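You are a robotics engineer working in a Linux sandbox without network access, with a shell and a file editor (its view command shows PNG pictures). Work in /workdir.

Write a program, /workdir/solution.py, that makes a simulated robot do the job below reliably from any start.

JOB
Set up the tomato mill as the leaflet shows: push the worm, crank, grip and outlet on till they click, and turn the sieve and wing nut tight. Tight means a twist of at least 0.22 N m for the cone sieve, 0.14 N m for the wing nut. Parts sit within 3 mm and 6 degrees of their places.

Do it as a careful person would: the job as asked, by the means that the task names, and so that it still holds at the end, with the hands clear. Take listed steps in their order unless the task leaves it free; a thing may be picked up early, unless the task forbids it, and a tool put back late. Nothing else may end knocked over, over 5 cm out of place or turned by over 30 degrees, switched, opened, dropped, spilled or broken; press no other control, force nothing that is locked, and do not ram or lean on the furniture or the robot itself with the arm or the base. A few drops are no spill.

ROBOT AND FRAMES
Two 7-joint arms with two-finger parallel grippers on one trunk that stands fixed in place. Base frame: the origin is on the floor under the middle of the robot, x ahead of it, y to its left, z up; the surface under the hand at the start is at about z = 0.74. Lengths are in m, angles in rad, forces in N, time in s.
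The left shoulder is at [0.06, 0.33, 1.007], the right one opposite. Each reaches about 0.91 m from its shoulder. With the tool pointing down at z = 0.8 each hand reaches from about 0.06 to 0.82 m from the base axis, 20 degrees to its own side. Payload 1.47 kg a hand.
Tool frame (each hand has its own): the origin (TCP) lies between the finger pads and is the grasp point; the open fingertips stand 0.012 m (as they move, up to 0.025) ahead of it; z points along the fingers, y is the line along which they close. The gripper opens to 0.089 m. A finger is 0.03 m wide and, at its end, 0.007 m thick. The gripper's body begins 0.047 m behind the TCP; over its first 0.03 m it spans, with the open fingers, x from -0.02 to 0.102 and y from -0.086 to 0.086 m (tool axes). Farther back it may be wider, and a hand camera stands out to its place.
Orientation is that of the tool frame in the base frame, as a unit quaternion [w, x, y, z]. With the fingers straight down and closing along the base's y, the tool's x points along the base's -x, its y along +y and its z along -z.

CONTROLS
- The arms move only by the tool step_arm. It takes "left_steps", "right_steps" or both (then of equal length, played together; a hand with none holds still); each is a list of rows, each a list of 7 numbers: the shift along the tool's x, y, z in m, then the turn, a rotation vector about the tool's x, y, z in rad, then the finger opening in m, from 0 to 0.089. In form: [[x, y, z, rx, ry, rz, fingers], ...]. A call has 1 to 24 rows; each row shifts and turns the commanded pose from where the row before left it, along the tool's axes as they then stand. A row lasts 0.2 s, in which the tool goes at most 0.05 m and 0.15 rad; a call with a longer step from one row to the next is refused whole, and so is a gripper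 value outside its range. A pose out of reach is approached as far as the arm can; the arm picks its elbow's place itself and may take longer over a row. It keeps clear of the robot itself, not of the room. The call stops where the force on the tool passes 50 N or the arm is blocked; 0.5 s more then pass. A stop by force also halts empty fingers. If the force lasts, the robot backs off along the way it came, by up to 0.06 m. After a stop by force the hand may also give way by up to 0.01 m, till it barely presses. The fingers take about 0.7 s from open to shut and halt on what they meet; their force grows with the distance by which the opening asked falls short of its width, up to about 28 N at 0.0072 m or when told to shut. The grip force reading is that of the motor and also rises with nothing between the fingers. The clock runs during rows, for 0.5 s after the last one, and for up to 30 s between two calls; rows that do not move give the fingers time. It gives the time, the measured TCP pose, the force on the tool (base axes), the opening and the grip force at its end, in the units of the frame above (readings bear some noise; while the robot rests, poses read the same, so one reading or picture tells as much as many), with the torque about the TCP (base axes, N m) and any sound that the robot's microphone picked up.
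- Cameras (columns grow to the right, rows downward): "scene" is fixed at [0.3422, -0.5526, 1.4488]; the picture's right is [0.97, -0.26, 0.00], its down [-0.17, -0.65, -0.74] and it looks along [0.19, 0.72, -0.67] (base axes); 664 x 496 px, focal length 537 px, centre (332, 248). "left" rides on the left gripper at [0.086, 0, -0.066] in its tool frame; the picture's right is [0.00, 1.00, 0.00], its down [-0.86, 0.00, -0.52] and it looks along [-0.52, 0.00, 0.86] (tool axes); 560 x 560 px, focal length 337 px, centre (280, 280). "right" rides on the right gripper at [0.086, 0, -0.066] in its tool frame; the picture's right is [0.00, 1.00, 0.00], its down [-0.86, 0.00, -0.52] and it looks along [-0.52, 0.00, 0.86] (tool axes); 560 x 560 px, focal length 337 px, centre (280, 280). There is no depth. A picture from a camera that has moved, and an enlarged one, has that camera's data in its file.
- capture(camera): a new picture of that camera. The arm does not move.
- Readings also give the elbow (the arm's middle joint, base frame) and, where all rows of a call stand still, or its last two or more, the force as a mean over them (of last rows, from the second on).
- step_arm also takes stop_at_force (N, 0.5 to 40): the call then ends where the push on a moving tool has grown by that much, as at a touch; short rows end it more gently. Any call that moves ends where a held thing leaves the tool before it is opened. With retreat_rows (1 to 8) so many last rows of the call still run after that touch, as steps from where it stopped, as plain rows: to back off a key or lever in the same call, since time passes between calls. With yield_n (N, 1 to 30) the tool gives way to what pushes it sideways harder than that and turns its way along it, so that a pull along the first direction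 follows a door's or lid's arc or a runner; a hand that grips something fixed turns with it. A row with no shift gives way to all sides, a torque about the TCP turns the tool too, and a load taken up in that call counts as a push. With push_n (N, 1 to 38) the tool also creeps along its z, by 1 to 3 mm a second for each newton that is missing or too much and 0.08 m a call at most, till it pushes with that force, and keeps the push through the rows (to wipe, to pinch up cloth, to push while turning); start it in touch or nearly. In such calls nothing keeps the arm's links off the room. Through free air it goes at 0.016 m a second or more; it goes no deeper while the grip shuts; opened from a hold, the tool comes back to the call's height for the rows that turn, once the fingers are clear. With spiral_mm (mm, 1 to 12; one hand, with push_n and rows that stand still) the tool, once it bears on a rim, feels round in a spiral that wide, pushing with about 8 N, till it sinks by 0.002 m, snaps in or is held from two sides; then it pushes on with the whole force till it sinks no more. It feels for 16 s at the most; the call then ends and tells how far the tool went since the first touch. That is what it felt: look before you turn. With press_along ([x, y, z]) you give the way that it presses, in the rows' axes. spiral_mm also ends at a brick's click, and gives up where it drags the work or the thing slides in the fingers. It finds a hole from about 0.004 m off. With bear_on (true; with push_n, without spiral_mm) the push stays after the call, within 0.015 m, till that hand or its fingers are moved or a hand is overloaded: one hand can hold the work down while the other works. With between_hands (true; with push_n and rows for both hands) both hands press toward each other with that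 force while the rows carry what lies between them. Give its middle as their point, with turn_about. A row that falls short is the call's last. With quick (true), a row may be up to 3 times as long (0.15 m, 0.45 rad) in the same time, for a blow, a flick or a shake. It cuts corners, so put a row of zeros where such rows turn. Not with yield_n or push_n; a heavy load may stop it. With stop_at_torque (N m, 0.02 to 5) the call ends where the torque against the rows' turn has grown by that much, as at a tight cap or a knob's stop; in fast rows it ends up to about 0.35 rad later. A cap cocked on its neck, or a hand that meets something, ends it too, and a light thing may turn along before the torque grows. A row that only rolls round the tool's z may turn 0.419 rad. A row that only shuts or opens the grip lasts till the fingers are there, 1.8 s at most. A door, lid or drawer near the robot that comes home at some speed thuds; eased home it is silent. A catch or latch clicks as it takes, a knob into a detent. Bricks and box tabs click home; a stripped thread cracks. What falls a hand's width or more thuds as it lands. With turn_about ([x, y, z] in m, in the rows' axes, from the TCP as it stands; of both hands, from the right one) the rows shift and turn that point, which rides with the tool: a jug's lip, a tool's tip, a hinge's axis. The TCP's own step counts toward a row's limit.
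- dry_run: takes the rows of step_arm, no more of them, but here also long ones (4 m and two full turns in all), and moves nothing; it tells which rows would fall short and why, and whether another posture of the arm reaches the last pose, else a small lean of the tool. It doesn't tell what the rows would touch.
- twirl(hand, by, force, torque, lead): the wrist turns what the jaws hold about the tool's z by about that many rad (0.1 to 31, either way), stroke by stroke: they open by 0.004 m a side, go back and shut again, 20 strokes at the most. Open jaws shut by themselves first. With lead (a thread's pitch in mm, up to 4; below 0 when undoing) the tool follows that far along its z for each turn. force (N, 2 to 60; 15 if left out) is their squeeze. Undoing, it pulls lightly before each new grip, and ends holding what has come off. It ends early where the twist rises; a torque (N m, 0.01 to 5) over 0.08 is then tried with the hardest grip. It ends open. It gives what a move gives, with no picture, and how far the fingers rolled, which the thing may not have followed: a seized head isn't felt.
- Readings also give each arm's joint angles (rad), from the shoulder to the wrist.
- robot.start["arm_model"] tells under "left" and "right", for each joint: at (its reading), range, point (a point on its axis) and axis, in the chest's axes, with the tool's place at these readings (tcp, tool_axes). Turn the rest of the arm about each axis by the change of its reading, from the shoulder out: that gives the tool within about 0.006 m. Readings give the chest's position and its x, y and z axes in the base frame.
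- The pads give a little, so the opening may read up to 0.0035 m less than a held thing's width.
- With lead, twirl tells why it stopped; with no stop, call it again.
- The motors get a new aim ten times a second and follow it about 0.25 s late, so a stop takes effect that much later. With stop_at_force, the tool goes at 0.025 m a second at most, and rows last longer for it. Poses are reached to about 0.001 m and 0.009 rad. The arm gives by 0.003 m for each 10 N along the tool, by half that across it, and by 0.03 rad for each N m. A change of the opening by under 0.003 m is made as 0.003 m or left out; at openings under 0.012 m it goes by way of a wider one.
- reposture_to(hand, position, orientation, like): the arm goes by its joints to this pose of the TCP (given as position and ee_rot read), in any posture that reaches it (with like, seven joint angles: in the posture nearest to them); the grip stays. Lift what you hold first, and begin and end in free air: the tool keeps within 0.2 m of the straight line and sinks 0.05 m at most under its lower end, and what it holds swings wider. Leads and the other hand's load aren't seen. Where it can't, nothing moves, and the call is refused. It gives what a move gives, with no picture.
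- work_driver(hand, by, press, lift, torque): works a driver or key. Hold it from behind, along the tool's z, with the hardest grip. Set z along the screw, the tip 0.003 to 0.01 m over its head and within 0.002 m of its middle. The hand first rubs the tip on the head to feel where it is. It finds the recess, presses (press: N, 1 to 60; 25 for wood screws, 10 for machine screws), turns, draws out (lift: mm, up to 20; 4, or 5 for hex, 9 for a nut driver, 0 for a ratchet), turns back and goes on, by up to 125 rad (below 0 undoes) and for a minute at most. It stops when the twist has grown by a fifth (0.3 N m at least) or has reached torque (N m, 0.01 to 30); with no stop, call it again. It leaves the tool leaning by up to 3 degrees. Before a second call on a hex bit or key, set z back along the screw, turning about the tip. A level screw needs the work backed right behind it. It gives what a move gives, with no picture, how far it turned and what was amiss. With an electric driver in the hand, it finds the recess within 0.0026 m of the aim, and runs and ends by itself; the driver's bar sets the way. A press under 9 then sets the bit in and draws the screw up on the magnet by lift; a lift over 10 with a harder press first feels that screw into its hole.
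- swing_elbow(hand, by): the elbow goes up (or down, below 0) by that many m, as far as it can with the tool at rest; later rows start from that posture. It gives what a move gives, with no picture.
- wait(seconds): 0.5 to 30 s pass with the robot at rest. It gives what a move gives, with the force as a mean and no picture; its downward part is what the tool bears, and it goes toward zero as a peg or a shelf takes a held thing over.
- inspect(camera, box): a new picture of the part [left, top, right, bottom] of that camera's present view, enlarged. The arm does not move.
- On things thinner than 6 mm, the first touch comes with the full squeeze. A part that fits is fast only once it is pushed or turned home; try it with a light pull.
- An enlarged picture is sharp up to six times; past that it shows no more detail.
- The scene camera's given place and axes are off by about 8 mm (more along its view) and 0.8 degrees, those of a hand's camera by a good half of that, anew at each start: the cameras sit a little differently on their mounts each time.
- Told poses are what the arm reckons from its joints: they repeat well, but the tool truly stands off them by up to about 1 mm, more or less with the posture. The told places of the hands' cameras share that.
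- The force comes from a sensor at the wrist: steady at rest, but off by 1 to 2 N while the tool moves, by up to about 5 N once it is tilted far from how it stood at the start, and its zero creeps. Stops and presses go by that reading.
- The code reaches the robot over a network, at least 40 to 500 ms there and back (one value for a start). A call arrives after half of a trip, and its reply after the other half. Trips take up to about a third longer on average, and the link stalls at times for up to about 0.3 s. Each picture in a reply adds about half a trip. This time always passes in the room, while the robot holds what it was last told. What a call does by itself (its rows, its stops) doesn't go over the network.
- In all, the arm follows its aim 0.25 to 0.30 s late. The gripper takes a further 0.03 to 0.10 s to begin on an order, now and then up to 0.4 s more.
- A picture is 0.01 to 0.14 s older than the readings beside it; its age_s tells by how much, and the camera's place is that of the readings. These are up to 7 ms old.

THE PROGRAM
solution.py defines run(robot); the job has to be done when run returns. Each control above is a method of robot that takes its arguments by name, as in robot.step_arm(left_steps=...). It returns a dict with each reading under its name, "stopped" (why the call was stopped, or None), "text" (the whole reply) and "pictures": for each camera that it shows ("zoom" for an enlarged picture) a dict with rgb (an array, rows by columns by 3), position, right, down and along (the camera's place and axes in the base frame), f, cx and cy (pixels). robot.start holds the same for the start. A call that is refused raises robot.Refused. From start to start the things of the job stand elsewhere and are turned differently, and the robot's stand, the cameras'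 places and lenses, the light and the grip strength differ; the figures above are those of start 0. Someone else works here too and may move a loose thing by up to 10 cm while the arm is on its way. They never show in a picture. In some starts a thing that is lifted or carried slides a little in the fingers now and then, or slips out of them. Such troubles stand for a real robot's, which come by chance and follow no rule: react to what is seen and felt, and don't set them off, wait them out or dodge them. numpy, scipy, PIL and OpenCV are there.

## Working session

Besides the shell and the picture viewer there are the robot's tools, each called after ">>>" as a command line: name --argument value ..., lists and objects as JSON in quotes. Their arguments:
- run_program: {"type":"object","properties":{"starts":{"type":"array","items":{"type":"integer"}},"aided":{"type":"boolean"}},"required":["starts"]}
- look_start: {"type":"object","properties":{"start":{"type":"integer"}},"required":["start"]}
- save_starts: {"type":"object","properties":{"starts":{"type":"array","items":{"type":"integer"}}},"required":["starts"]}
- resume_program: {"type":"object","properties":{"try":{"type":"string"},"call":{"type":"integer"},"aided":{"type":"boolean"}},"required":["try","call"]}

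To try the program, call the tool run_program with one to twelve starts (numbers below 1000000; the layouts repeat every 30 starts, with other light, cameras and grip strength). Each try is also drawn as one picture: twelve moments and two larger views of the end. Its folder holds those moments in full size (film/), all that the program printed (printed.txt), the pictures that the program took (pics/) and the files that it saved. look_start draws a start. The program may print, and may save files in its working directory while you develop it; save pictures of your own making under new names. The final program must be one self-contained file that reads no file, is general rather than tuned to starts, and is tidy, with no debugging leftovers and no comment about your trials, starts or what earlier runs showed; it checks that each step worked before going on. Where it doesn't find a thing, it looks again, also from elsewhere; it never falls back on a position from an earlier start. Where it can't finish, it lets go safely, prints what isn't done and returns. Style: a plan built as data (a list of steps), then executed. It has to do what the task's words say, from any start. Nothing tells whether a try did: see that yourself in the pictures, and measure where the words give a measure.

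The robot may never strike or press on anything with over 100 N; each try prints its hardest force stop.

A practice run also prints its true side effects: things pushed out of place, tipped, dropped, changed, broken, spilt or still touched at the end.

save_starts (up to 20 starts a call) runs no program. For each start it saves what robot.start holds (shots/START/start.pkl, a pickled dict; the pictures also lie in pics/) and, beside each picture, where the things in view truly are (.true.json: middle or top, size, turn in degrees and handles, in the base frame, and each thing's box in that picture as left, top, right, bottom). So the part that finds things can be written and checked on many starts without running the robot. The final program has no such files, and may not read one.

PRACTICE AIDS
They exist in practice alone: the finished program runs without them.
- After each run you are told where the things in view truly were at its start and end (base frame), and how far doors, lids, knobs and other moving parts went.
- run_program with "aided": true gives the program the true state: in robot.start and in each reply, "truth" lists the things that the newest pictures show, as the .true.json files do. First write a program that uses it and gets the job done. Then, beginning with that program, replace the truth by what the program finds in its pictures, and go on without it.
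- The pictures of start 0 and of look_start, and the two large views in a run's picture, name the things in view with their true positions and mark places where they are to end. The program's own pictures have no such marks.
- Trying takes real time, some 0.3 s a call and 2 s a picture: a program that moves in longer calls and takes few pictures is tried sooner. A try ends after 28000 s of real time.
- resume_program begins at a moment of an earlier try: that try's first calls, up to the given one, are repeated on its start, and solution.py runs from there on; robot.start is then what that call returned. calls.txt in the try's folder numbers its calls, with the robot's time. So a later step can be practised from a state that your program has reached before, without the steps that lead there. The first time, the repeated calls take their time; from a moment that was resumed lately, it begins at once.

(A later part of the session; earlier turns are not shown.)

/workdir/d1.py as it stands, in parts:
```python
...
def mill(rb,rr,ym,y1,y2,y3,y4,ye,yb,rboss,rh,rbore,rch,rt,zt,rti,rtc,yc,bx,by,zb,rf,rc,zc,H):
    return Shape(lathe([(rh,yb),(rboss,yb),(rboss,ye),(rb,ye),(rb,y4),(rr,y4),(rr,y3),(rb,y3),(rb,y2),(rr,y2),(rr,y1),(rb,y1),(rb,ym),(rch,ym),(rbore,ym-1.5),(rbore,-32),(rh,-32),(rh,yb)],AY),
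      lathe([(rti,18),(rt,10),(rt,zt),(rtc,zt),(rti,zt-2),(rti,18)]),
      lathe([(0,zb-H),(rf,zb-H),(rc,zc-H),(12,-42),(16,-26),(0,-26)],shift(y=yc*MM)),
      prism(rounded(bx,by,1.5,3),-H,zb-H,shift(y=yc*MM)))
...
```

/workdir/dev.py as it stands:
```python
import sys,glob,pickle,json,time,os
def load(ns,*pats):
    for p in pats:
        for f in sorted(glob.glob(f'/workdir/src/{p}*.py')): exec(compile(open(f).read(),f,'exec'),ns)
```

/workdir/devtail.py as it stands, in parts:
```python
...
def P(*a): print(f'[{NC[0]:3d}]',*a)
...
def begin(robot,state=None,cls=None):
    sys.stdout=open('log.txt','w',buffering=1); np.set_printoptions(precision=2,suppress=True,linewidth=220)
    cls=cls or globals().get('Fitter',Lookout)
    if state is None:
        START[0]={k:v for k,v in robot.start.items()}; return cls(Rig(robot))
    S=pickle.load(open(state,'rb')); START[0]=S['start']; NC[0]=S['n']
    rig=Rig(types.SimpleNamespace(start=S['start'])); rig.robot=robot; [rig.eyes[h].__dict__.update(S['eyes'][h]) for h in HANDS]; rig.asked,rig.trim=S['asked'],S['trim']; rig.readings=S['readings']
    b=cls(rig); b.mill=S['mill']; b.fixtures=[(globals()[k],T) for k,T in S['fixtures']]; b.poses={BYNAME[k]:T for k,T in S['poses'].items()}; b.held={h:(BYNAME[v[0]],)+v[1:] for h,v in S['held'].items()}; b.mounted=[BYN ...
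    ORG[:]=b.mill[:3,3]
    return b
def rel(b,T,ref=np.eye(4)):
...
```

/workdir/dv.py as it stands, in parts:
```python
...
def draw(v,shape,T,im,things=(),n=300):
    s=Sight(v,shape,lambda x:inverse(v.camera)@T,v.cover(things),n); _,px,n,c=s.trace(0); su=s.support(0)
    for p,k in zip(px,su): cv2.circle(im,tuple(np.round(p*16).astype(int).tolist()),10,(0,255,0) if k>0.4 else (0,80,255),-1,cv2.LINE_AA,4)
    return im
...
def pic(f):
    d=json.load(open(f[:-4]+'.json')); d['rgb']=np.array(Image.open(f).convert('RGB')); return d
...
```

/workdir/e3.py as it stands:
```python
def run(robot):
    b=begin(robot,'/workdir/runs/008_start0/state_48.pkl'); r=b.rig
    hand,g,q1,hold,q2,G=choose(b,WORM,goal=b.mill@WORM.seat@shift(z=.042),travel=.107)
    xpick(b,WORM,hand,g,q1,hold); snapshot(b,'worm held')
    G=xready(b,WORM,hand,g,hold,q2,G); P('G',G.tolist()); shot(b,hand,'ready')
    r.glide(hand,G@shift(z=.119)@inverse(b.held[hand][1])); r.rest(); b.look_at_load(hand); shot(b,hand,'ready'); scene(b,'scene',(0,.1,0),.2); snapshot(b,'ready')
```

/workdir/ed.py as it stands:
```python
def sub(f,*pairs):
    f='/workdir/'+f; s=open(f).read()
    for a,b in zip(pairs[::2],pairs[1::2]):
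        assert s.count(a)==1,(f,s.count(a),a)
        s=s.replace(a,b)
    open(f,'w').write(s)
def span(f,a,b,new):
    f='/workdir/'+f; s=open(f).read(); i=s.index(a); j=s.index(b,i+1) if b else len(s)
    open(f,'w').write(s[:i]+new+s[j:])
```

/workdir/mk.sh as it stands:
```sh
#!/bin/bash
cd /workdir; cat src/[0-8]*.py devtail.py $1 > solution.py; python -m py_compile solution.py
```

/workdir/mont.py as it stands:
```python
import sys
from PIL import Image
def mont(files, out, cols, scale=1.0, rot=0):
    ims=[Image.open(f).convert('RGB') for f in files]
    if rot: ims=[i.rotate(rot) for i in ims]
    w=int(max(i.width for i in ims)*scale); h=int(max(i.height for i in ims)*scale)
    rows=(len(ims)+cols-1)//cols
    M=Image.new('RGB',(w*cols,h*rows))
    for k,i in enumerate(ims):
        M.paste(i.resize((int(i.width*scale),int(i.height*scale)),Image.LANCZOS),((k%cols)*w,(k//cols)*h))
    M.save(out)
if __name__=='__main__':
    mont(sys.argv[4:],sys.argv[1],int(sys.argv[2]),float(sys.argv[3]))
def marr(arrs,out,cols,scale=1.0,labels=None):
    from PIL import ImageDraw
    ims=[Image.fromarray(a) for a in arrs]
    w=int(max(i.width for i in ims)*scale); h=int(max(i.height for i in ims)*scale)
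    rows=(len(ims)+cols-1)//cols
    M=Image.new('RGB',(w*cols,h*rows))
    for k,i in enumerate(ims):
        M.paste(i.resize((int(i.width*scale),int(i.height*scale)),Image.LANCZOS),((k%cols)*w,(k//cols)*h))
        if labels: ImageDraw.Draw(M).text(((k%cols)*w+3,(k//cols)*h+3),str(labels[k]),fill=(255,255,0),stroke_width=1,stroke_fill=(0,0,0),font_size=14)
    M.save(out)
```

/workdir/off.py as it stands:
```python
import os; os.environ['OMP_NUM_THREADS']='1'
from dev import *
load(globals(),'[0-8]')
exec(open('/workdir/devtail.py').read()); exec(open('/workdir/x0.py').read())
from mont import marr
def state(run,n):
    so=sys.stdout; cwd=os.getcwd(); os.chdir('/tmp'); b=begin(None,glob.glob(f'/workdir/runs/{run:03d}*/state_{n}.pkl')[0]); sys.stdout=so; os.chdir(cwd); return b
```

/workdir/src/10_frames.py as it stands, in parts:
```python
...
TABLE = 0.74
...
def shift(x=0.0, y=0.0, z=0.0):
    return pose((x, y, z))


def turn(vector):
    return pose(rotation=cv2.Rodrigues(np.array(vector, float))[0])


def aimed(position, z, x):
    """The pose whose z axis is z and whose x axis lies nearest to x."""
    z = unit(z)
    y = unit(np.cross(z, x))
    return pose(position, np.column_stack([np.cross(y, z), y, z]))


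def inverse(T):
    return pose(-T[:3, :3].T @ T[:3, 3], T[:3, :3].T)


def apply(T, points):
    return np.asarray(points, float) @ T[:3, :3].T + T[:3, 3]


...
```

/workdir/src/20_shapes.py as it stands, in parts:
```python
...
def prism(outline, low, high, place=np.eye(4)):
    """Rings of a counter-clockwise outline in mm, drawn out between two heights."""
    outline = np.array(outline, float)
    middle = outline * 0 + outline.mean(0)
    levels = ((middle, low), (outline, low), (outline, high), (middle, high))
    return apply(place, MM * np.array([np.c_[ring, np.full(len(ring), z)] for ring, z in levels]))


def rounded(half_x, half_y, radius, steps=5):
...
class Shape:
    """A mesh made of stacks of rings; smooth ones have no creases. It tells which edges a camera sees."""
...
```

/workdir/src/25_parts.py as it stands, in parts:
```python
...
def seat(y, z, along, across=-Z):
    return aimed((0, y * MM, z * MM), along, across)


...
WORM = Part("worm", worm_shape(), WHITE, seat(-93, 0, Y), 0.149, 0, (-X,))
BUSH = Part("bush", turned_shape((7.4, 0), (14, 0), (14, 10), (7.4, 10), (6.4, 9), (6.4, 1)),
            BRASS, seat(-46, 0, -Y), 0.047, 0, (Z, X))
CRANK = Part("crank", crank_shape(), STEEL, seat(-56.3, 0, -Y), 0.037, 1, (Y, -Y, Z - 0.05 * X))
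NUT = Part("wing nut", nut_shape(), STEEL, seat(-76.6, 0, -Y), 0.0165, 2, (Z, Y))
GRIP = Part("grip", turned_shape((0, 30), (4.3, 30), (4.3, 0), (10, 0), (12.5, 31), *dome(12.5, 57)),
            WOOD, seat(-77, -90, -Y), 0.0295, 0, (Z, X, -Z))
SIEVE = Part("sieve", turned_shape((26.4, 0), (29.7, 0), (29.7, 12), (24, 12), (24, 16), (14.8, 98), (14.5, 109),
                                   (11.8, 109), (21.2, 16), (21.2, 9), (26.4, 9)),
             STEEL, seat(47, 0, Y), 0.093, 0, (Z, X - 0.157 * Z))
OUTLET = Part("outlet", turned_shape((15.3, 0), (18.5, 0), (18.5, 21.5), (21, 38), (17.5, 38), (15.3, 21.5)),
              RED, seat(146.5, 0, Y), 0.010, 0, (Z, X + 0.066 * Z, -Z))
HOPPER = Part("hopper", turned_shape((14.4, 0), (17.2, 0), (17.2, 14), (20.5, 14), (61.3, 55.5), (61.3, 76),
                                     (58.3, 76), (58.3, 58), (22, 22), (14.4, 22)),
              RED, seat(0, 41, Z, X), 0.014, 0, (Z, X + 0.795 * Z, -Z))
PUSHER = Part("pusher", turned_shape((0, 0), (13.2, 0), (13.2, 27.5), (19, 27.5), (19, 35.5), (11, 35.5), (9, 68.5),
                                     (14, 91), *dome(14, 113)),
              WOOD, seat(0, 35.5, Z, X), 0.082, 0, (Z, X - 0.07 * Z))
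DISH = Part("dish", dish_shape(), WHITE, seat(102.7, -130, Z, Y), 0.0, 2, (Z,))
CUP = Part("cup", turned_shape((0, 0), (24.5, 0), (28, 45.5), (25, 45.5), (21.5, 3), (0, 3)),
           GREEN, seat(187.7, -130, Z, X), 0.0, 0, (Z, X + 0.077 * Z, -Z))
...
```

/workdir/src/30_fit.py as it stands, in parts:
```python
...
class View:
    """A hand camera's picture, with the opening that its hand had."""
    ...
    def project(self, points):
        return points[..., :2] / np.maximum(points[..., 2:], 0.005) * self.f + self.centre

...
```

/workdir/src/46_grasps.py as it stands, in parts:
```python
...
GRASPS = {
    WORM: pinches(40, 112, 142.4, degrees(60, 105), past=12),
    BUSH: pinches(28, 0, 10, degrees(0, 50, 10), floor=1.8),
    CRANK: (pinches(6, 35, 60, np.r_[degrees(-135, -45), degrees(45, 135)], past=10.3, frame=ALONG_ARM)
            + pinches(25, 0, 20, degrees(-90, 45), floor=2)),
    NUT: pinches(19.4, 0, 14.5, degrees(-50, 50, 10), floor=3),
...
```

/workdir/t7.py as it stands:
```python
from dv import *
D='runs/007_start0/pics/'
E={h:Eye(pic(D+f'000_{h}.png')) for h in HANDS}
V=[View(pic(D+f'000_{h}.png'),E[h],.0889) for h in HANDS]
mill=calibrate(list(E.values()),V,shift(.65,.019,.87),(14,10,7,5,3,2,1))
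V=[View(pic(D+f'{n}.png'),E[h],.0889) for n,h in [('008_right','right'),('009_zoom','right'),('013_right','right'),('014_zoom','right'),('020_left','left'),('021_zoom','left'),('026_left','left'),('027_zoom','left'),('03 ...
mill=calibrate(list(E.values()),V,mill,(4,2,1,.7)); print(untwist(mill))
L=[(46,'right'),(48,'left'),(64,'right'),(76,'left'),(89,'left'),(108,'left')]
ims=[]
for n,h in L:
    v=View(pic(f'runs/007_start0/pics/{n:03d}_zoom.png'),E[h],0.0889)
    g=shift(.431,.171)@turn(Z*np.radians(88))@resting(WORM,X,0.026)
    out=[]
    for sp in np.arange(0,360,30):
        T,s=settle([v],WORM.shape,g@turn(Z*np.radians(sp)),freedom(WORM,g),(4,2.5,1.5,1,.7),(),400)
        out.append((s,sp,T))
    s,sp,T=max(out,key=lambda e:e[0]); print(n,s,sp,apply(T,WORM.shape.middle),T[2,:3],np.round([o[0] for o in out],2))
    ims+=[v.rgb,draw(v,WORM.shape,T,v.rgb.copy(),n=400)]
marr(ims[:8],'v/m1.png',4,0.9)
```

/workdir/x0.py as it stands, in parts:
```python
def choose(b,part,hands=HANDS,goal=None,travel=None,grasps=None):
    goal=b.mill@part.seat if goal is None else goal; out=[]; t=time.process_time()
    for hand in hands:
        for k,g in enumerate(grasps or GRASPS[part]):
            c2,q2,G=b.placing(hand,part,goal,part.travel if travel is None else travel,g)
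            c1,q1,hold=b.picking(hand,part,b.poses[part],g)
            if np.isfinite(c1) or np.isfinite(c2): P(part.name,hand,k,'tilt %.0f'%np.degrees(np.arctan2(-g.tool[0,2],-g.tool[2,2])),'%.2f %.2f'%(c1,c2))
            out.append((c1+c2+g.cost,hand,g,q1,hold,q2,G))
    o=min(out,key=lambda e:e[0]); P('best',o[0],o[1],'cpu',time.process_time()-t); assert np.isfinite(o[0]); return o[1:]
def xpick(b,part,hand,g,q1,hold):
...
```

```bash
cd /workdir && python - <<'E'
from ed import *
sub('devtail.py',"    ORG[:]=b.mill[:3,3]\n","    ORG[:]=b.mill[:3,3]; b.floor=TABLE\n")
from off import *
b=state(8,48)
for part in (WORM,BUSH,CRANK,NUT,GRIP,SIEVE,OUTLET,HOPPER,PUSHER,DISH,CUP):
    try:
        if part is WORM: choose(b,WORM,goal=b.mill@WORM.seat@shift(z=.042),travel=.107)
        else: choose(b,part)
    except AssertionError: pass
    b.poses[part]=b.mill@part.seat; b.mounted.append(part)
E
```

```text
[ 48] worm left 0 tilt 60 inf 0.32
[ 48] worm left 1 tilt 60 inf 0.45
[ 48] worm left 2 tilt 75 0.83 0.27
[ 48] worm left 3 tilt 75 0.95 0.39
[ 48] worm left 4 tilt 90 0.39 0.22
[ 48] worm left 5 tilt 90 0.48 0.32
[ 48] worm left 6 tilt 105 0.37 0.25
[ 48] worm left 7 tilt 105 0.44 0.50
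[ 48] worm right 2 tilt 75 0.79 2.88
[ 48] worm right 3 tilt 75 1.14 3.31
[ 48] worm right 4 tilt 90 0.44 0.60
[ 48] worm right 5 tilt 90 0.61 0.86
[ 48] worm right 6 tilt 105 0.41 0.49
[ 48] worm right 7 tilt 105 0.57 0.81
[ 48] best 0.60529035 left cpu 2.0086609479999997
[ 48] bush left 2 tilt 10 2.30 inf
[ 48] bush left 3 tilt 10 2.72 inf
[ 48] bush left 4 tilt 20 0.76 inf
[ 48] bush left 5 tilt 20 2.84 inf
[ 48] bush left 6 tilt 30 0.62 inf
[ 48] bush left 7 tilt 30 2.32 inf
[ 48] bush left 8 tilt 40 2.96 inf
[ 48] bush left 9 tilt 40 3.53 inf
[ 48] bush left 10 tilt 50 2.54 inf
[ 48] bush right 0 tilt -0 0.42 inf
[ 48] bush right 1 tilt -0 0.42 inf
[ 48] bush right 2 tilt 10 0.45 inf
[ 48] bush right 3 tilt 10 0.41 inf
[ 48] bush right 4 tilt 20 0.57 inf
[ 48] bush right 5 tilt 20 1.74 inf
[ 48] bush right 6 tilt 30 0.64 inf
[ 48] bush right 7 tilt 30 2.00 0.22
[ 48] bush right 8 tilt 40 3.13 inf
[ 48] bush right 9 tilt 40 3.41 0.12
[ 48] bush right 10 tilt 50 2.56 2.06
[ 48] bush right 11 tilt 50 inf 0.11
[ 48] best 2.2153392 right cpu 1.56770019
[ 48] crank left 22 tilt -90 0.55 inf
[ 48] crank left 23 tilt -90 0.70 inf
[ 48] crank left 24 tilt -90 0.75 inf
[ 48] crank left 25 tilt -90 0.91 inf
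[ 48] crank left 26 tilt -90 0.78 inf
[ 48] crank left 27 tilt -90 0.93 inf
[ 48] crank right 22 tilt -90 0.65 inf
[ 48] crank right 23 tilt -90 0.55 inf
[ 48] crank right 24 tilt -90 0.82 inf
[ 48] crank right 25 tilt -90 0.74 inf
[ 48] crank right 26 tilt -90 0.91 inf
[ 48] crank right 27 tilt -90 0.76 inf
[ 48] crank right 28 tilt -90 inf 0.42
[ 48] crank right 29 tilt -90 inf 0.55
[ 48] crank right 30 tilt -75 inf 0.14
[ 48] crank right 31 tilt -75 inf 0.26
[ 48] crank right 32 tilt -60 inf 0.15
[ 48] crank right 33 tilt -60 inf 0.27
[ 48] crank right 34 tilt -45 inf 0.17
[ 48] crank right 36 tilt -30 inf 0.18
[ 48] best inf left cpu 1.3664443990000006
[ 48] wing nut left 1 tilt -50 1.43 inf
[ 48] wing nut left 2 tilt -40 1.36 inf
[ 48] wing nut left 3 tilt -40 1.45 inf
[ 48] wing nut left 4 tilt -30 1.29 inf
[ 48] wing nut left 5 tilt -30 1.39 inf
[ 48] wing nut left 6 tilt -20 1.03 inf
[ 48] wing nut left 7 tilt -20 1.11 inf
[ 48] wing nut left 8 tilt -10 0.85 inf
[ 48] wing nut left 9 tilt -10 0.92 inf
[ 48] wing nut left 10 tilt -0 0.72 inf
[ 48] wing nut left 11 tilt -0 0.72 inf
[ 48] wing nut left 12 tilt 10 0.92 inf
[ 48] wing nut left 13 tilt 10 0.85 inf
[ 48] wing nut left 14 tilt 20 1.11 inf
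[ 48] wing nut left 15 tilt 20 1.03 inf
[ 48] wing nut left 16 tilt 30 1.39 inf
[ 48] wing nut left 17 tilt 30 1.29 inf
[ 48] wing nut left 18 tilt 40 1.45 inf
[ 48] wing nut left 19 tilt 40 1.36 inf
[ 48] wing nut left 20 tilt 50 1.43 inf
[ 48] wing nut right 0 tilt -50 inf 0.15
[ 48] wing nut right 1 tilt -50 1.51 2.21
[ 48] wing nut right 2 tilt -40 1.27 0.17
[ 48] wing nut right 3 tilt -40 1.55 inf
[ 48] wing nut right 4 tilt -30 1.26 0.25
[ 48] wing nut right 5 tilt -30 1.49 inf
[ 48] wing nut right 6 tilt -20 1.04 inf
[ 48] wing nut right 7 tilt -20 1.21 inf
[ 48] wing nut right 8 tilt -10 0.84 inf
[ 48] wing nut right 9 tilt -10 1.01 inf
[ 48] wing nut right 10 tilt -0 0.77 inf
[ 48] wing nut right 11 tilt -0 0.77 inf
[ 48] wing nut right 12 tilt 10 1.01 inf
[ 48] wing nut right 13 tilt 10 0.84 inf
[ 48] wing nut right 14 tilt 20 1.21 inf
[ 48] wing nut right 15 tilt 20 1.04 inf
[ 48] wing nut right 16 tilt 30 1.49 inf
[ 48] wing nut right 17 tilt 30 1.26 0.25
[ 48] wing nut right 18 tilt 40 1.55 inf
[ 48] wing nut right 19 tilt 40 1.27 0.17
[ 48] wing nut right 20 tilt 50 1.51 2.21
[ 48] wing nut right 21 tilt 50 inf 0.15
[ 48] best 1.437853 right cpu 1.521692615
[ 48] grip left 11 tilt 75 inf 1.90
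[ 48] grip left 16 tilt 60 2.86 inf
[ 48] grip left 19 tilt 75 inf 1.89
[ 48] grip right 0 tilt -0 0.43 inf
[ 48] grip right 1 tilt -0 0.43 inf
[ 48] grip right 2 tilt 15 0.08 inf
[ 48] grip right 3 tilt 15 1.24 inf
[ 48] grip right 4 tilt 30 0.12 inf
[ 48] grip right 5 tilt 30 1.25 inf
[ 48] grip right 6 tilt 45 2.86 inf
[ 48] grip right 11 tilt 75 inf 0.79
[ 48] grip right 16 tilt 60 3.05 inf
[ 48] grip right 19 tilt 75 inf 0.51
[ 48] best inf left cpu 2.1195876129999984
[ 48] sieve left 0 tilt 30 0.04 inf
[ 48] sieve left 1 tilt 30 0.08 inf
[ 48] sieve left 2 tilt 45 0.06 0.22
[ 48] sieve left 3 tilt 45 0.12 0.36
[ 48] sieve left 4 tilt 60 0.08 0.17
[ 48] sieve left 5 tilt 60 inf 0.31
[ 48] sieve left 6 tilt 75 0.80 0.07
[ 48] sieve left 7 tilt 75 inf 0.19
[ 48] sieve left 8 tilt 90 inf 0.07
[ 48] sieve left 9 tilt 90 inf 0.18
[ 48] sieve left 10 tilt 105 inf 0.05
[ 48] sieve left 11 tilt 105 inf 0.33
[ 48] sieve right 0 tilt 30 0.11 inf
[ 48] sieve right 1 tilt 30 0.16 inf
[ 48] sieve right 2 tilt 45 0.15 inf
[ 48] sieve right 3 tilt 45 0.24 inf
[ 48] sieve right 4 tilt 60 0.25 inf
[ 48] sieve right 6 tilt 75 1.22 1.98
[ 48] sieve right 7 tilt 75 inf 2.74
[ 48] sieve right 8 tilt 90 inf 0.38
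[ 48] sieve right 9 tilt 90 inf 0.48
[ 48] sieve right 10 tilt 105 inf 0.35
[ 48] sieve right 11 tilt 105 inf 0.58
[ 48] best 0.24937004 left cpu 2.137488928
[ 48] outlet left 6 tilt 45 inf 0.85
[ 48] outlet left 7 tilt 45 0.43 1.01
[ 48] outlet left 8 tilt 60 0.35 0.17
[ 48] outlet left 9 tilt 60 inf 0.31
[ 48] outlet left 10 tilt 75 inf 0.07
[ 48] outlet left 11 tilt 75 inf 0.19
[ 48] outlet left 12 tilt 90 inf 0.05
[ 48] outlet left 13 tilt 90 inf 0.15
[ 48] outlet left 14 tilt 105 inf 0.05
[ 48] outlet left 15 tilt 105 inf 0.13
[ 48] outlet left 16 tilt 120 inf 0.06
[ 48] outlet left 18 tilt 135 inf 0.42
[ 48] outlet right 7 tilt 45 0.28 inf
[ 48] outlet right 8 tilt 60 0.46 inf
[ 48] outlet right 10 tilt 75 inf 1.79
[ 48] outlet right 11 tilt 75 inf 2.45
[ 48] outlet right 12 tilt 90 inf 0.37
[ 48] outlet right 13 tilt 90 inf 0.48
[ 48] outlet right 14 tilt 105 inf 0.32
[ 48] outlet right 15 tilt 105 inf 0.49
[ 48] outlet right 16 tilt 120 inf 0.20
[ 48] outlet right 18 tilt 135 inf 0.47
[ 48] best 0.5212877 left cpu 2.3509925450000004
[ 48] hopper left 0 tilt -30 0.07 0.07
[ 48] hopper left 1 tilt -30 0.08 0.05
[ 48] hopper left 2 tilt -15 0.26 0.20
[ 48] hopper left 3 tilt -15 0.22 0.05
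[ 48] hopper left 4 tilt -0 0.22 0.54
[ 48] hopper left 5 tilt -0 0.14 0.43
[ 48] hopper left 6 tilt 15 0.24 0.11
[ 48] hopper left 7 tilt 15 0.27 0.04
[ 48] hopper left 8 tilt 30 0.04 0.07
[ 48] hopper left 9 tilt 30 0.10 0.08
[ 48] hopper right 0 tilt -30 0.48 0.09
[ 48] hopper right 1 tilt -30 0.31 0.06
[ 48] hopper right 2 tilt -15 inf 0.25
[ 48] hopper right 3 tilt -15 inf 0.09
[ 48] hopper right 4 tilt -0 inf 1.04
[ 48] hopper right 5 tilt -0 inf 0.92
[ 48] hopper right 6 tilt 15 inf 0.16
[ 48] hopper right 7 tilt 15 inf 0.12
[ 48] hopper right 8 tilt 30 0.40 0.07
[ 48] hopper right 9 tilt 30 0.34 0.07
[ 48] best 0.10173954 left cpu 3.2848793610000016
[ 48] pusher left 0 tilt -0 0.18 inf
[ 48] pusher left 1 tilt -0 0.18 inf
[ 48] pusher left 2 tilt 15 0.05 0.74
[ 48] pusher left 3 tilt 15 0.06 0.91
[ 48] pusher left 4 tilt 30 0.07 0.05
[ 48] pusher left 5 tilt 30 0.10 0.06
[ 48] pusher left 6 tilt 45 0.10 0.08
[ 48] pusher left 7 tilt 45 0.18 0.09
[ 48] pusher left 8 tilt 60 0.14 0.11
[ 48] pusher left 9 tilt 60 0.21 0.18
[ 48] pusher left 10 tilt 75 0.19 0.15
[ 48] pusher left 11 tilt 75 0.25 0.24
[ 48] pusher left 12 tilt 90 0.24 1.01
[ 48] pusher left 13 tilt 90 inf 0.87
[ 48] pusher left 14 tilt 45 0.10 0.08
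[ 48] pusher left 15 tilt 45 0.18 0.09
[ 48] pusher left 16 tilt 60 0.15 0.11
[ 48] pusher left 17 tilt 60 0.21 0.18
[ 48] pusher left 18 tilt 75 0.19 0.16
[ 48] pusher left 19 tilt 75 0.25 0.25
[ 48] pusher left 20 tilt 90 0.24 0.98
[ 48] pusher left 21 tilt 90 inf 0.84
[ 48] pusher right 0 tilt -0 0.03 inf
[ 48] pusher right 1 tilt -0 0.03 inf
[ 48] pusher right 2 tilt 15 0.02 1.47
[ 48] pusher right 3 tilt 15 0.05 1.82
[ 48] pusher right 4 tilt 30 0.02 0.08
[ 48] pusher right 5 tilt 30 0.09 0.11
[ 48] pusher right 6 tilt 45 0.05 0.06
[ 48] pusher right 7 tilt 45 0.12 0.11
[ 48] pusher right 8 tilt 60 0.22 0.08
[ 48] pusher right 9 tilt 60 0.17 0.19
[ 48] pusher right 10 tilt 75 0.39 0.12
[ 48] pusher right 11 tilt 75 0.22 0.22
[ 48] pusher right 12 tilt 90 0.52 inf
[ 48] pusher right 14 tilt 45 0.05 0.06
[ 48] pusher right 15 tilt 45 0.13 0.11
[ 48] pusher right 16 tilt 60 0.22 0.08
[ 48] pusher right 17 tilt 60 0.17 0.19
[ 48] pusher right 18 tilt 75 0.39 0.13
[ 48] pusher right 19 tilt 75 0.22 0.23
[ 48] pusher right 20 tilt 90 0.52 inf
[ 48] best 0.10674082 right cpu 7.39375712
[ 48] dish left 1 tilt -0 inf 0.45
[ 48] dish left 2 tilt -0 inf 0.69
[ 48] dish left 4 tilt -0 inf 0.93
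[ 48] dish left 6 tilt -0 0.15 inf
[ 48] dish left 7 tilt -0 0.23 inf
[ 48] dish left 8 tilt -0 0.06 inf
[ 48] dish left 9 tilt -0 0.12 inf
[ 48] dish left 10 tilt -0 0.38 inf
[ 48] dish left 11 tilt -0 0.44 inf
[ 48] dish left 12 tilt -0 0.43 inf
[ 48] dish left 13 tilt -0 0.33 inf
[ 48] dish left 14 tilt -0 1.27 inf
[ 48] dish left 15 tilt -0 1.17 inf
[ 48] dish left 16 tilt -0 0.77 inf
[ 48] dish left 20 tilt -0 1.99 inf
[ 48] dish left 21 tilt -0 2.11 inf
[ 48] dish left 22 tilt -0 0.27 inf
[ 48] dish left 23 tilt -0 0.37 inf
[ 48] dish left 24 tilt -0 0.12 inf
[ 48] dish left 25 tilt -0 0.19 inf
[ 48] dish left 26 tilt -0 0.08 inf
[ 48] dish left 27 tilt -0 0.06 inf
[ 48] dish left 28 tilt -0 0.23 inf
[ 48] dish left 29 tilt -0 0.18 inf
[ 48] dish left 30 tilt -0 0.47 inf
[ 48] dish left 31 tilt -0 0.36 inf
[ 48] dish left 32 tilt -0 0.64 inf
[ 48] dish left 33 tilt -0 0.51 0.69
[ 48] dish left 34 tilt -0 0.76 0.59
[ 48] dish left 37 tilt -60 0.16 inf
[ 48] dish left 38 tilt -45 0.29 inf
[ 48] dish left 39 tilt -45 0.22 inf
[ 48] dish left 40 tilt -30 0.27 inf
[ 48] dish left 41 tilt -30 0.16 inf
[ 48] dish left 42 tilt -15 0.22 inf
[ 48] dish left 43 tilt -15 0.09 inf
[ 48] dish left 44 tilt -0 0.10 inf
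[ 48] dish left 45 tilt -0 0.06 inf
[ 48] dish left 46 tilt 15 0.52 inf
[ 48] dish left 47 tilt 15 0.34 inf
[ 48] dish right 1 tilt -0 inf 0.53
[ 48] dish right 2 tilt -0 inf 0.29
[ 48] dish right 4 tilt -0 inf 0.76
[ 48] dish right 33 tilt -0 inf 0.71
[ 48] dish right 34 tilt -0 inf 0.82
[ 48] dish right 37 tilt -60 1.42 inf
[ 48] dish right 38 tilt -45 1.31 inf
[ 48] dish right 39 tilt -45 1.17 inf
[ 48] best 1.1913393 left cpu 2.490438317999999
[ 48] cup left 5 tilt 30 inf 0.58
[ 48] cup left 7 tilt 45 inf 1.03
[ 48] cup left 8 tilt 60 inf 1.38
[ 48] cup left 10 tilt 75 inf 1.75
[ 48] cup left 12 tilt -30 0.59 0.29
[ 48] cup left 13 tilt -30 0.71 0.62
[ 48] cup left 14 tilt -15 0.49 inf
[ 48] cup left 15 tilt -15 0.57 inf
[ 48] cup left 16 tilt -0 2.29 inf
[ 48] cup left 17 tilt -0 1.50 inf
[ 48] cup left 20 tilt 30 inf 0.60
[ 48] cup left 21 tilt 30 inf 0.25
[ 48] best 1.581703 left cpu 2.352386372999998
```

```bash
cd /workdir && python - <<'E'
from ed import *
sub('x0.py',"if np.isfinite(c1) or np.isfinite(c2): P","if 0: P","P('best',o[0],o[1],","P('best',o[0],o[1],(grasps or GRASPS[part]).index(o[2]),")
E
./mk.sh "x0.py e3.py"
```

```text
(no output)
```

>>> resume_program --try "008_start0" --call 48 --aided true

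```text
start 0: the program ran to its end; ended at 166 s after 23 calls; force stops 0; side effects: tm rest is still touched; picture: runs/010_start0/film.png
truly, at the start (base frame, m): brass bush middle [0.642, -0.152, 0.745], turned -152.0 degrees; red hopper middle [0.436, 0.39, 0.778], turned 28.0 degrees; beech pusher middle [0.498, -0.118, 0.796], turned 177.0 degrees; sauce dish middle [0.657, 0.298, 0.758], turned 63.0 degrees; skin cup middle [0.721, 0.121, 0.763], turned 150.0 degrees; white worm middle [0.431, 0.171, 0.766], turned 88.0 degrees; cone sieve middle [0.515, 0.238, 0.794], turned 110.0 degrees; skin outlet middle [0.631, 0.141, 0.759], turned -26.0 degrees; mill crank middle [0.501, -0.019, 0.752], turned -9.0 degrees; wing nut middle [0.377, -0.178, 0.753], turned 72.0 degrees; crank grip middle [0.706, -0.129, 0.768], turned -20.0 degrees; oak stave middle [0.545, -0.249, 0.801], turned -180.0 degrees; worm rest middle [0.43, 0.16, 0.751], turned -92.0 degrees
truly, at the end (base frame, m): brass bush middle [0.642, -0.152, 0.745], turned -152.0 degrees; beech pusher middle [0.498, -0.118, 0.796], turned 177.0 degrees; sauce dish middle [0.657, 0.298, 0.758], turned 63.0 degrees; skin cup middle [0.721, 0.121, 0.763], turned 150.0 degrees; white worm middle [0.65, 0.203, 0.87], turned -179.0 degrees; cone sieve middle [0.515, 0.238, 0.794], turned 110.0 degrees; skin outlet middle [0.631, 0.141, 0.759], turned -26.0 degrees; mill crank middle [0.501, -0.019, 0.752], turned -9.0 degrees; wing nut middle [0.377, -0.178, 0.753], turned 72.0 degrees; crank grip middle [0.706, -0.129, 0.768], turned -20.0 degrees; worm rest middle [0.655, 0.193, 0.855], turned -90.0 degrees; tomato mill leaflet middle [0.889, 0.179, 0.873], turned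 -88.0 degrees; oak stave middle [0.545, -0.249, 0.801], turned -180.0 degrees; oak stave middle [0.585, -0.249, 0.801], turned -180.0 degrees; oak stave middle [0.545, -0.301, 0.801], turned -180.0 degrees; oak stave middle [0.625, -0.249, 0.801], turned -180.0 degrees
```

```bash
cd /workdir && ./lg "" 250; tail -20 $(ls -d runs/* | tail -1)/printed.txt; python mont.py v/m1.png 4 0.9 $(ls -d runs/* | tail -1)/*.jpg
```

```text
/workdir/runs/010_start0
[ 48] best 0.60529035 left 4 cpu 1.1428322730000002
    49 t=142.5 reposture_to l  p=[-217.99  163.27  -32.93] F=[-0.2 -0.2  0.5] M=[ 0.03 -0.03  0.  ] g=88.9/0.0 dq 0.09  
    50 t=143.7 wait l  p=[-217.89  163.27  -32.83] F=[-0.2 -0.1  0.5] M=[ 0.03 -0.04  0.  ] g=88.9/0.1   
[ 51] close_look left worm 0.57 [431.27 171.19 766.84] moved [2.59 0.9 ]
    52 t=146.5 step_arm l  p=[-218.43  161.98  -32.68] F=[-0.1 -0.1  0.5] M=[ 0.02 -0.03  0.01] g=56.1/0.0   
    53 t=147.4 step_arm l  p=[-215.83  163.58  -31.88] F=[-0.4 -0.1  0.3] M=[ 0.02 -0.07  0.  ] g=56.1/0.1   
    54 t=150.5 step_arm l {'stop_at_force': 6} p=[-218.51  163.62  -91.38] F=[-0.6  0.   0.7] M=[ 0.  -0.1  0. ] g=56.1/0.0   
    56 t=152.3 step_arm l  p=[-218.41  163.59  -90.62] F=[-0.4 -0.2  0.5] M=[ 0.01 -0.09  0.  ] g=48.0/27.5   
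    57 t=153.5 wait l  p=[-218.41  163.59  -90.62] F=[-0.5 -0.2  0.6] M=[ 0.02 -0.1   0.  ] g=48.0/27.7   
    58 t=155.2 step_arm l  p=[-218.07  163.92  -50.52] F=[-0.4 -0.2 -1.4] M=[ 0.04 -0.08 -0.01] g=48.0/27.6   
    59 t=156.3 wait l  p=[-218.17  163.92  -50.92] F=[-0.6 -0.2 -1.4] M=[ 0.03 -0.1   0.  ] g=48.0/27.5   
[ 60] load worm 0.5297762427903656 change in tool [-0.38 -0.18  0.76 -0.12 -0.4  -0.01] middle [-219.38  152.81  -63.26]
[ 60] TRUTH white worm [-220.31  152.65  -64.02] yaw -9.0 tilt 90 {}
[ 60] SNAPSHOT worm held real 21s cpu 5s
    61 t=158.2 reposture_to l  p=[-206.51   73.53   38.16] F=[-0.1 -0.3 -1.4] M=[ 0.06 -0.03  0.  ] g=48.0/27.9 dq 0.13  
    62 t=159.6 reposture_to l  p=[  6.87 252.06  48.75] F=[-0.3 -0.4 -1.3] M=[ 0.06 -0.03  0.01] g=48.0/27.6 dq 0.01  
    63 t=160.6 reposture_to l  p=[ -2.9  195.32  11.91] F=[-0.4 -0.3 -1.7] M=[ 0.06 -0.04  0.  ] g=48.0/27.8 dq 0.02  
    64 t=161.8 wait l  p=[ -3.01 194.32  11.61] F=[-0.5 -0.2 -1.3] M=[ 0.03 -0.06  0.  ] g=48.0/27.6   
[ 65] load worm 0.5252480212239498 change in tool [ 0.09 -0.14  0.22 -0.34  0.58  0.06] middle [ -0.17 184.11  -1.01]
[ 65] TRUTH white worm [ -0.31 183.65  -1.02] yaw -180.0 tilt 90 {}
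[ 65] G [[0.2588193719297923, -0.9659252804727075, 0.0009408812832258559, 0.6502655495956494], [-0.00024584462661056004, 0.0009081981108113414, 0.9999995573682076, -0.0326465480445826], [-0.9659257074300732, -0.25881948867871757, -2.408275283498005e-
    67 t=163.3 step_arm l  p=[ -2.83 196.46  12.87] F=[-0.3  0.  -1.3] M=[ 0.01 -0.03  0.  ] g=48.0/27.4   
    68 t=164.5 wait l  p=[ -2.63 195.96  12.77] F=[-0.4 -0.2 -1.2] M=[ 0.03 -0.04  0.01] g=48.0/27.4   
[ 69] load worm 0.5416373045272579 change in tool [ 0.03 -0.09  0.   -0.3  -0.04 -0.05] middle [  0.27 184.84   0.27]
[ 69] TRUTH white worm [ -0.31 184.65  -0.02] yaw -179.0 tilt 90 {}
[ 71] SNAPSHOT ready real 36s cpu 6s
```

View /workdir/v/m1.png

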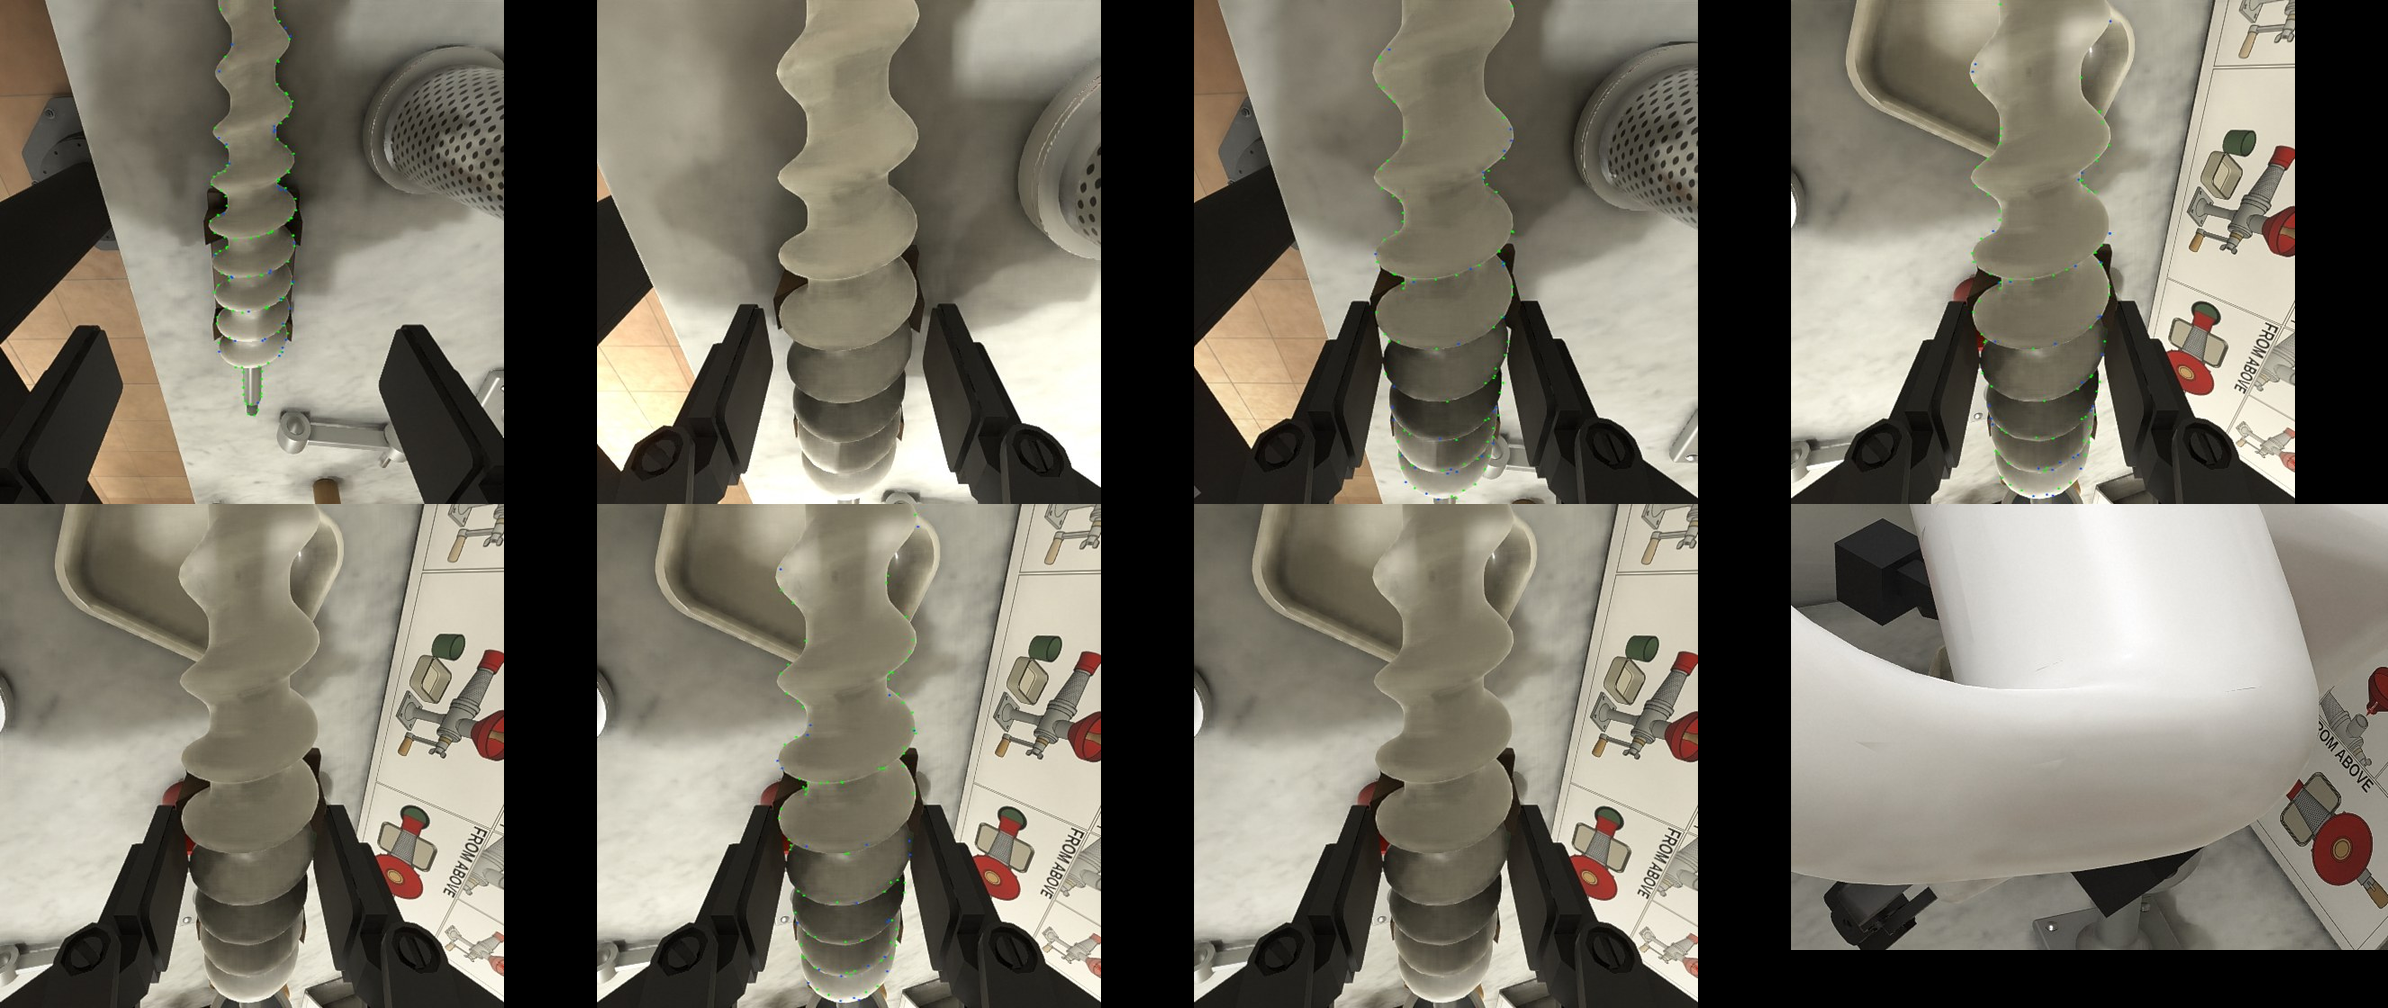

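```bash
cd /workdir && cat > t8.py <<'E'
exec(open('t7.py').read().split('L=[')[0])
wedge=[(4,4),(24,4),(24,16),(19,21.5)]
def rest_shape(z0=33,z1=47):
    return Shape(prism(rounded(50,24,1,2),0,4),*[prism(wedge,a,b,aimed((0,0,0),s*X,s*Y)) for s in (1,-1) for a,b in((z0,z1),(-z1,-z0))])
R=rest_shape(); T=shift(.4303,.1595,.74)@turn(Z*np.radians(88))
ims=[]
for n,h in [(46,'right'),(48,'left'),(89,'left'),(108,'left'),(101,'right')]:
    v=View(pic(f'runs/007_start0/pics/{n:03d}_zoom.png'),E[h],0.0889)
    c=v.project(apply(inverse(v.camera)@T,(0,0,.01))); k=3.5; x0,y0=(c-130).astype(int)
    M=np.float32([[k,0,-k*x0],[0,k,-k*y0]]); v.rgb=(255*(cv2.warpAffine(v.rgb,M,(900,900),flags=cv2.INTER_CUBIC)/255)**.6).astype(np.uint8); v.f*=k; v.centre=(v.centre-(x0,y0))*k; v.size=np.array([900,900])
    ims.append(draw(v,R,T,v.rgb.copy(),n=300))
marr(ims,'v/m1.png',3,0.7)
E
OMP_NUM_THREADS=1 python t8.py
```

```text
[ 0.65   0.018  0.87   0.    -0.    -0.001]
```

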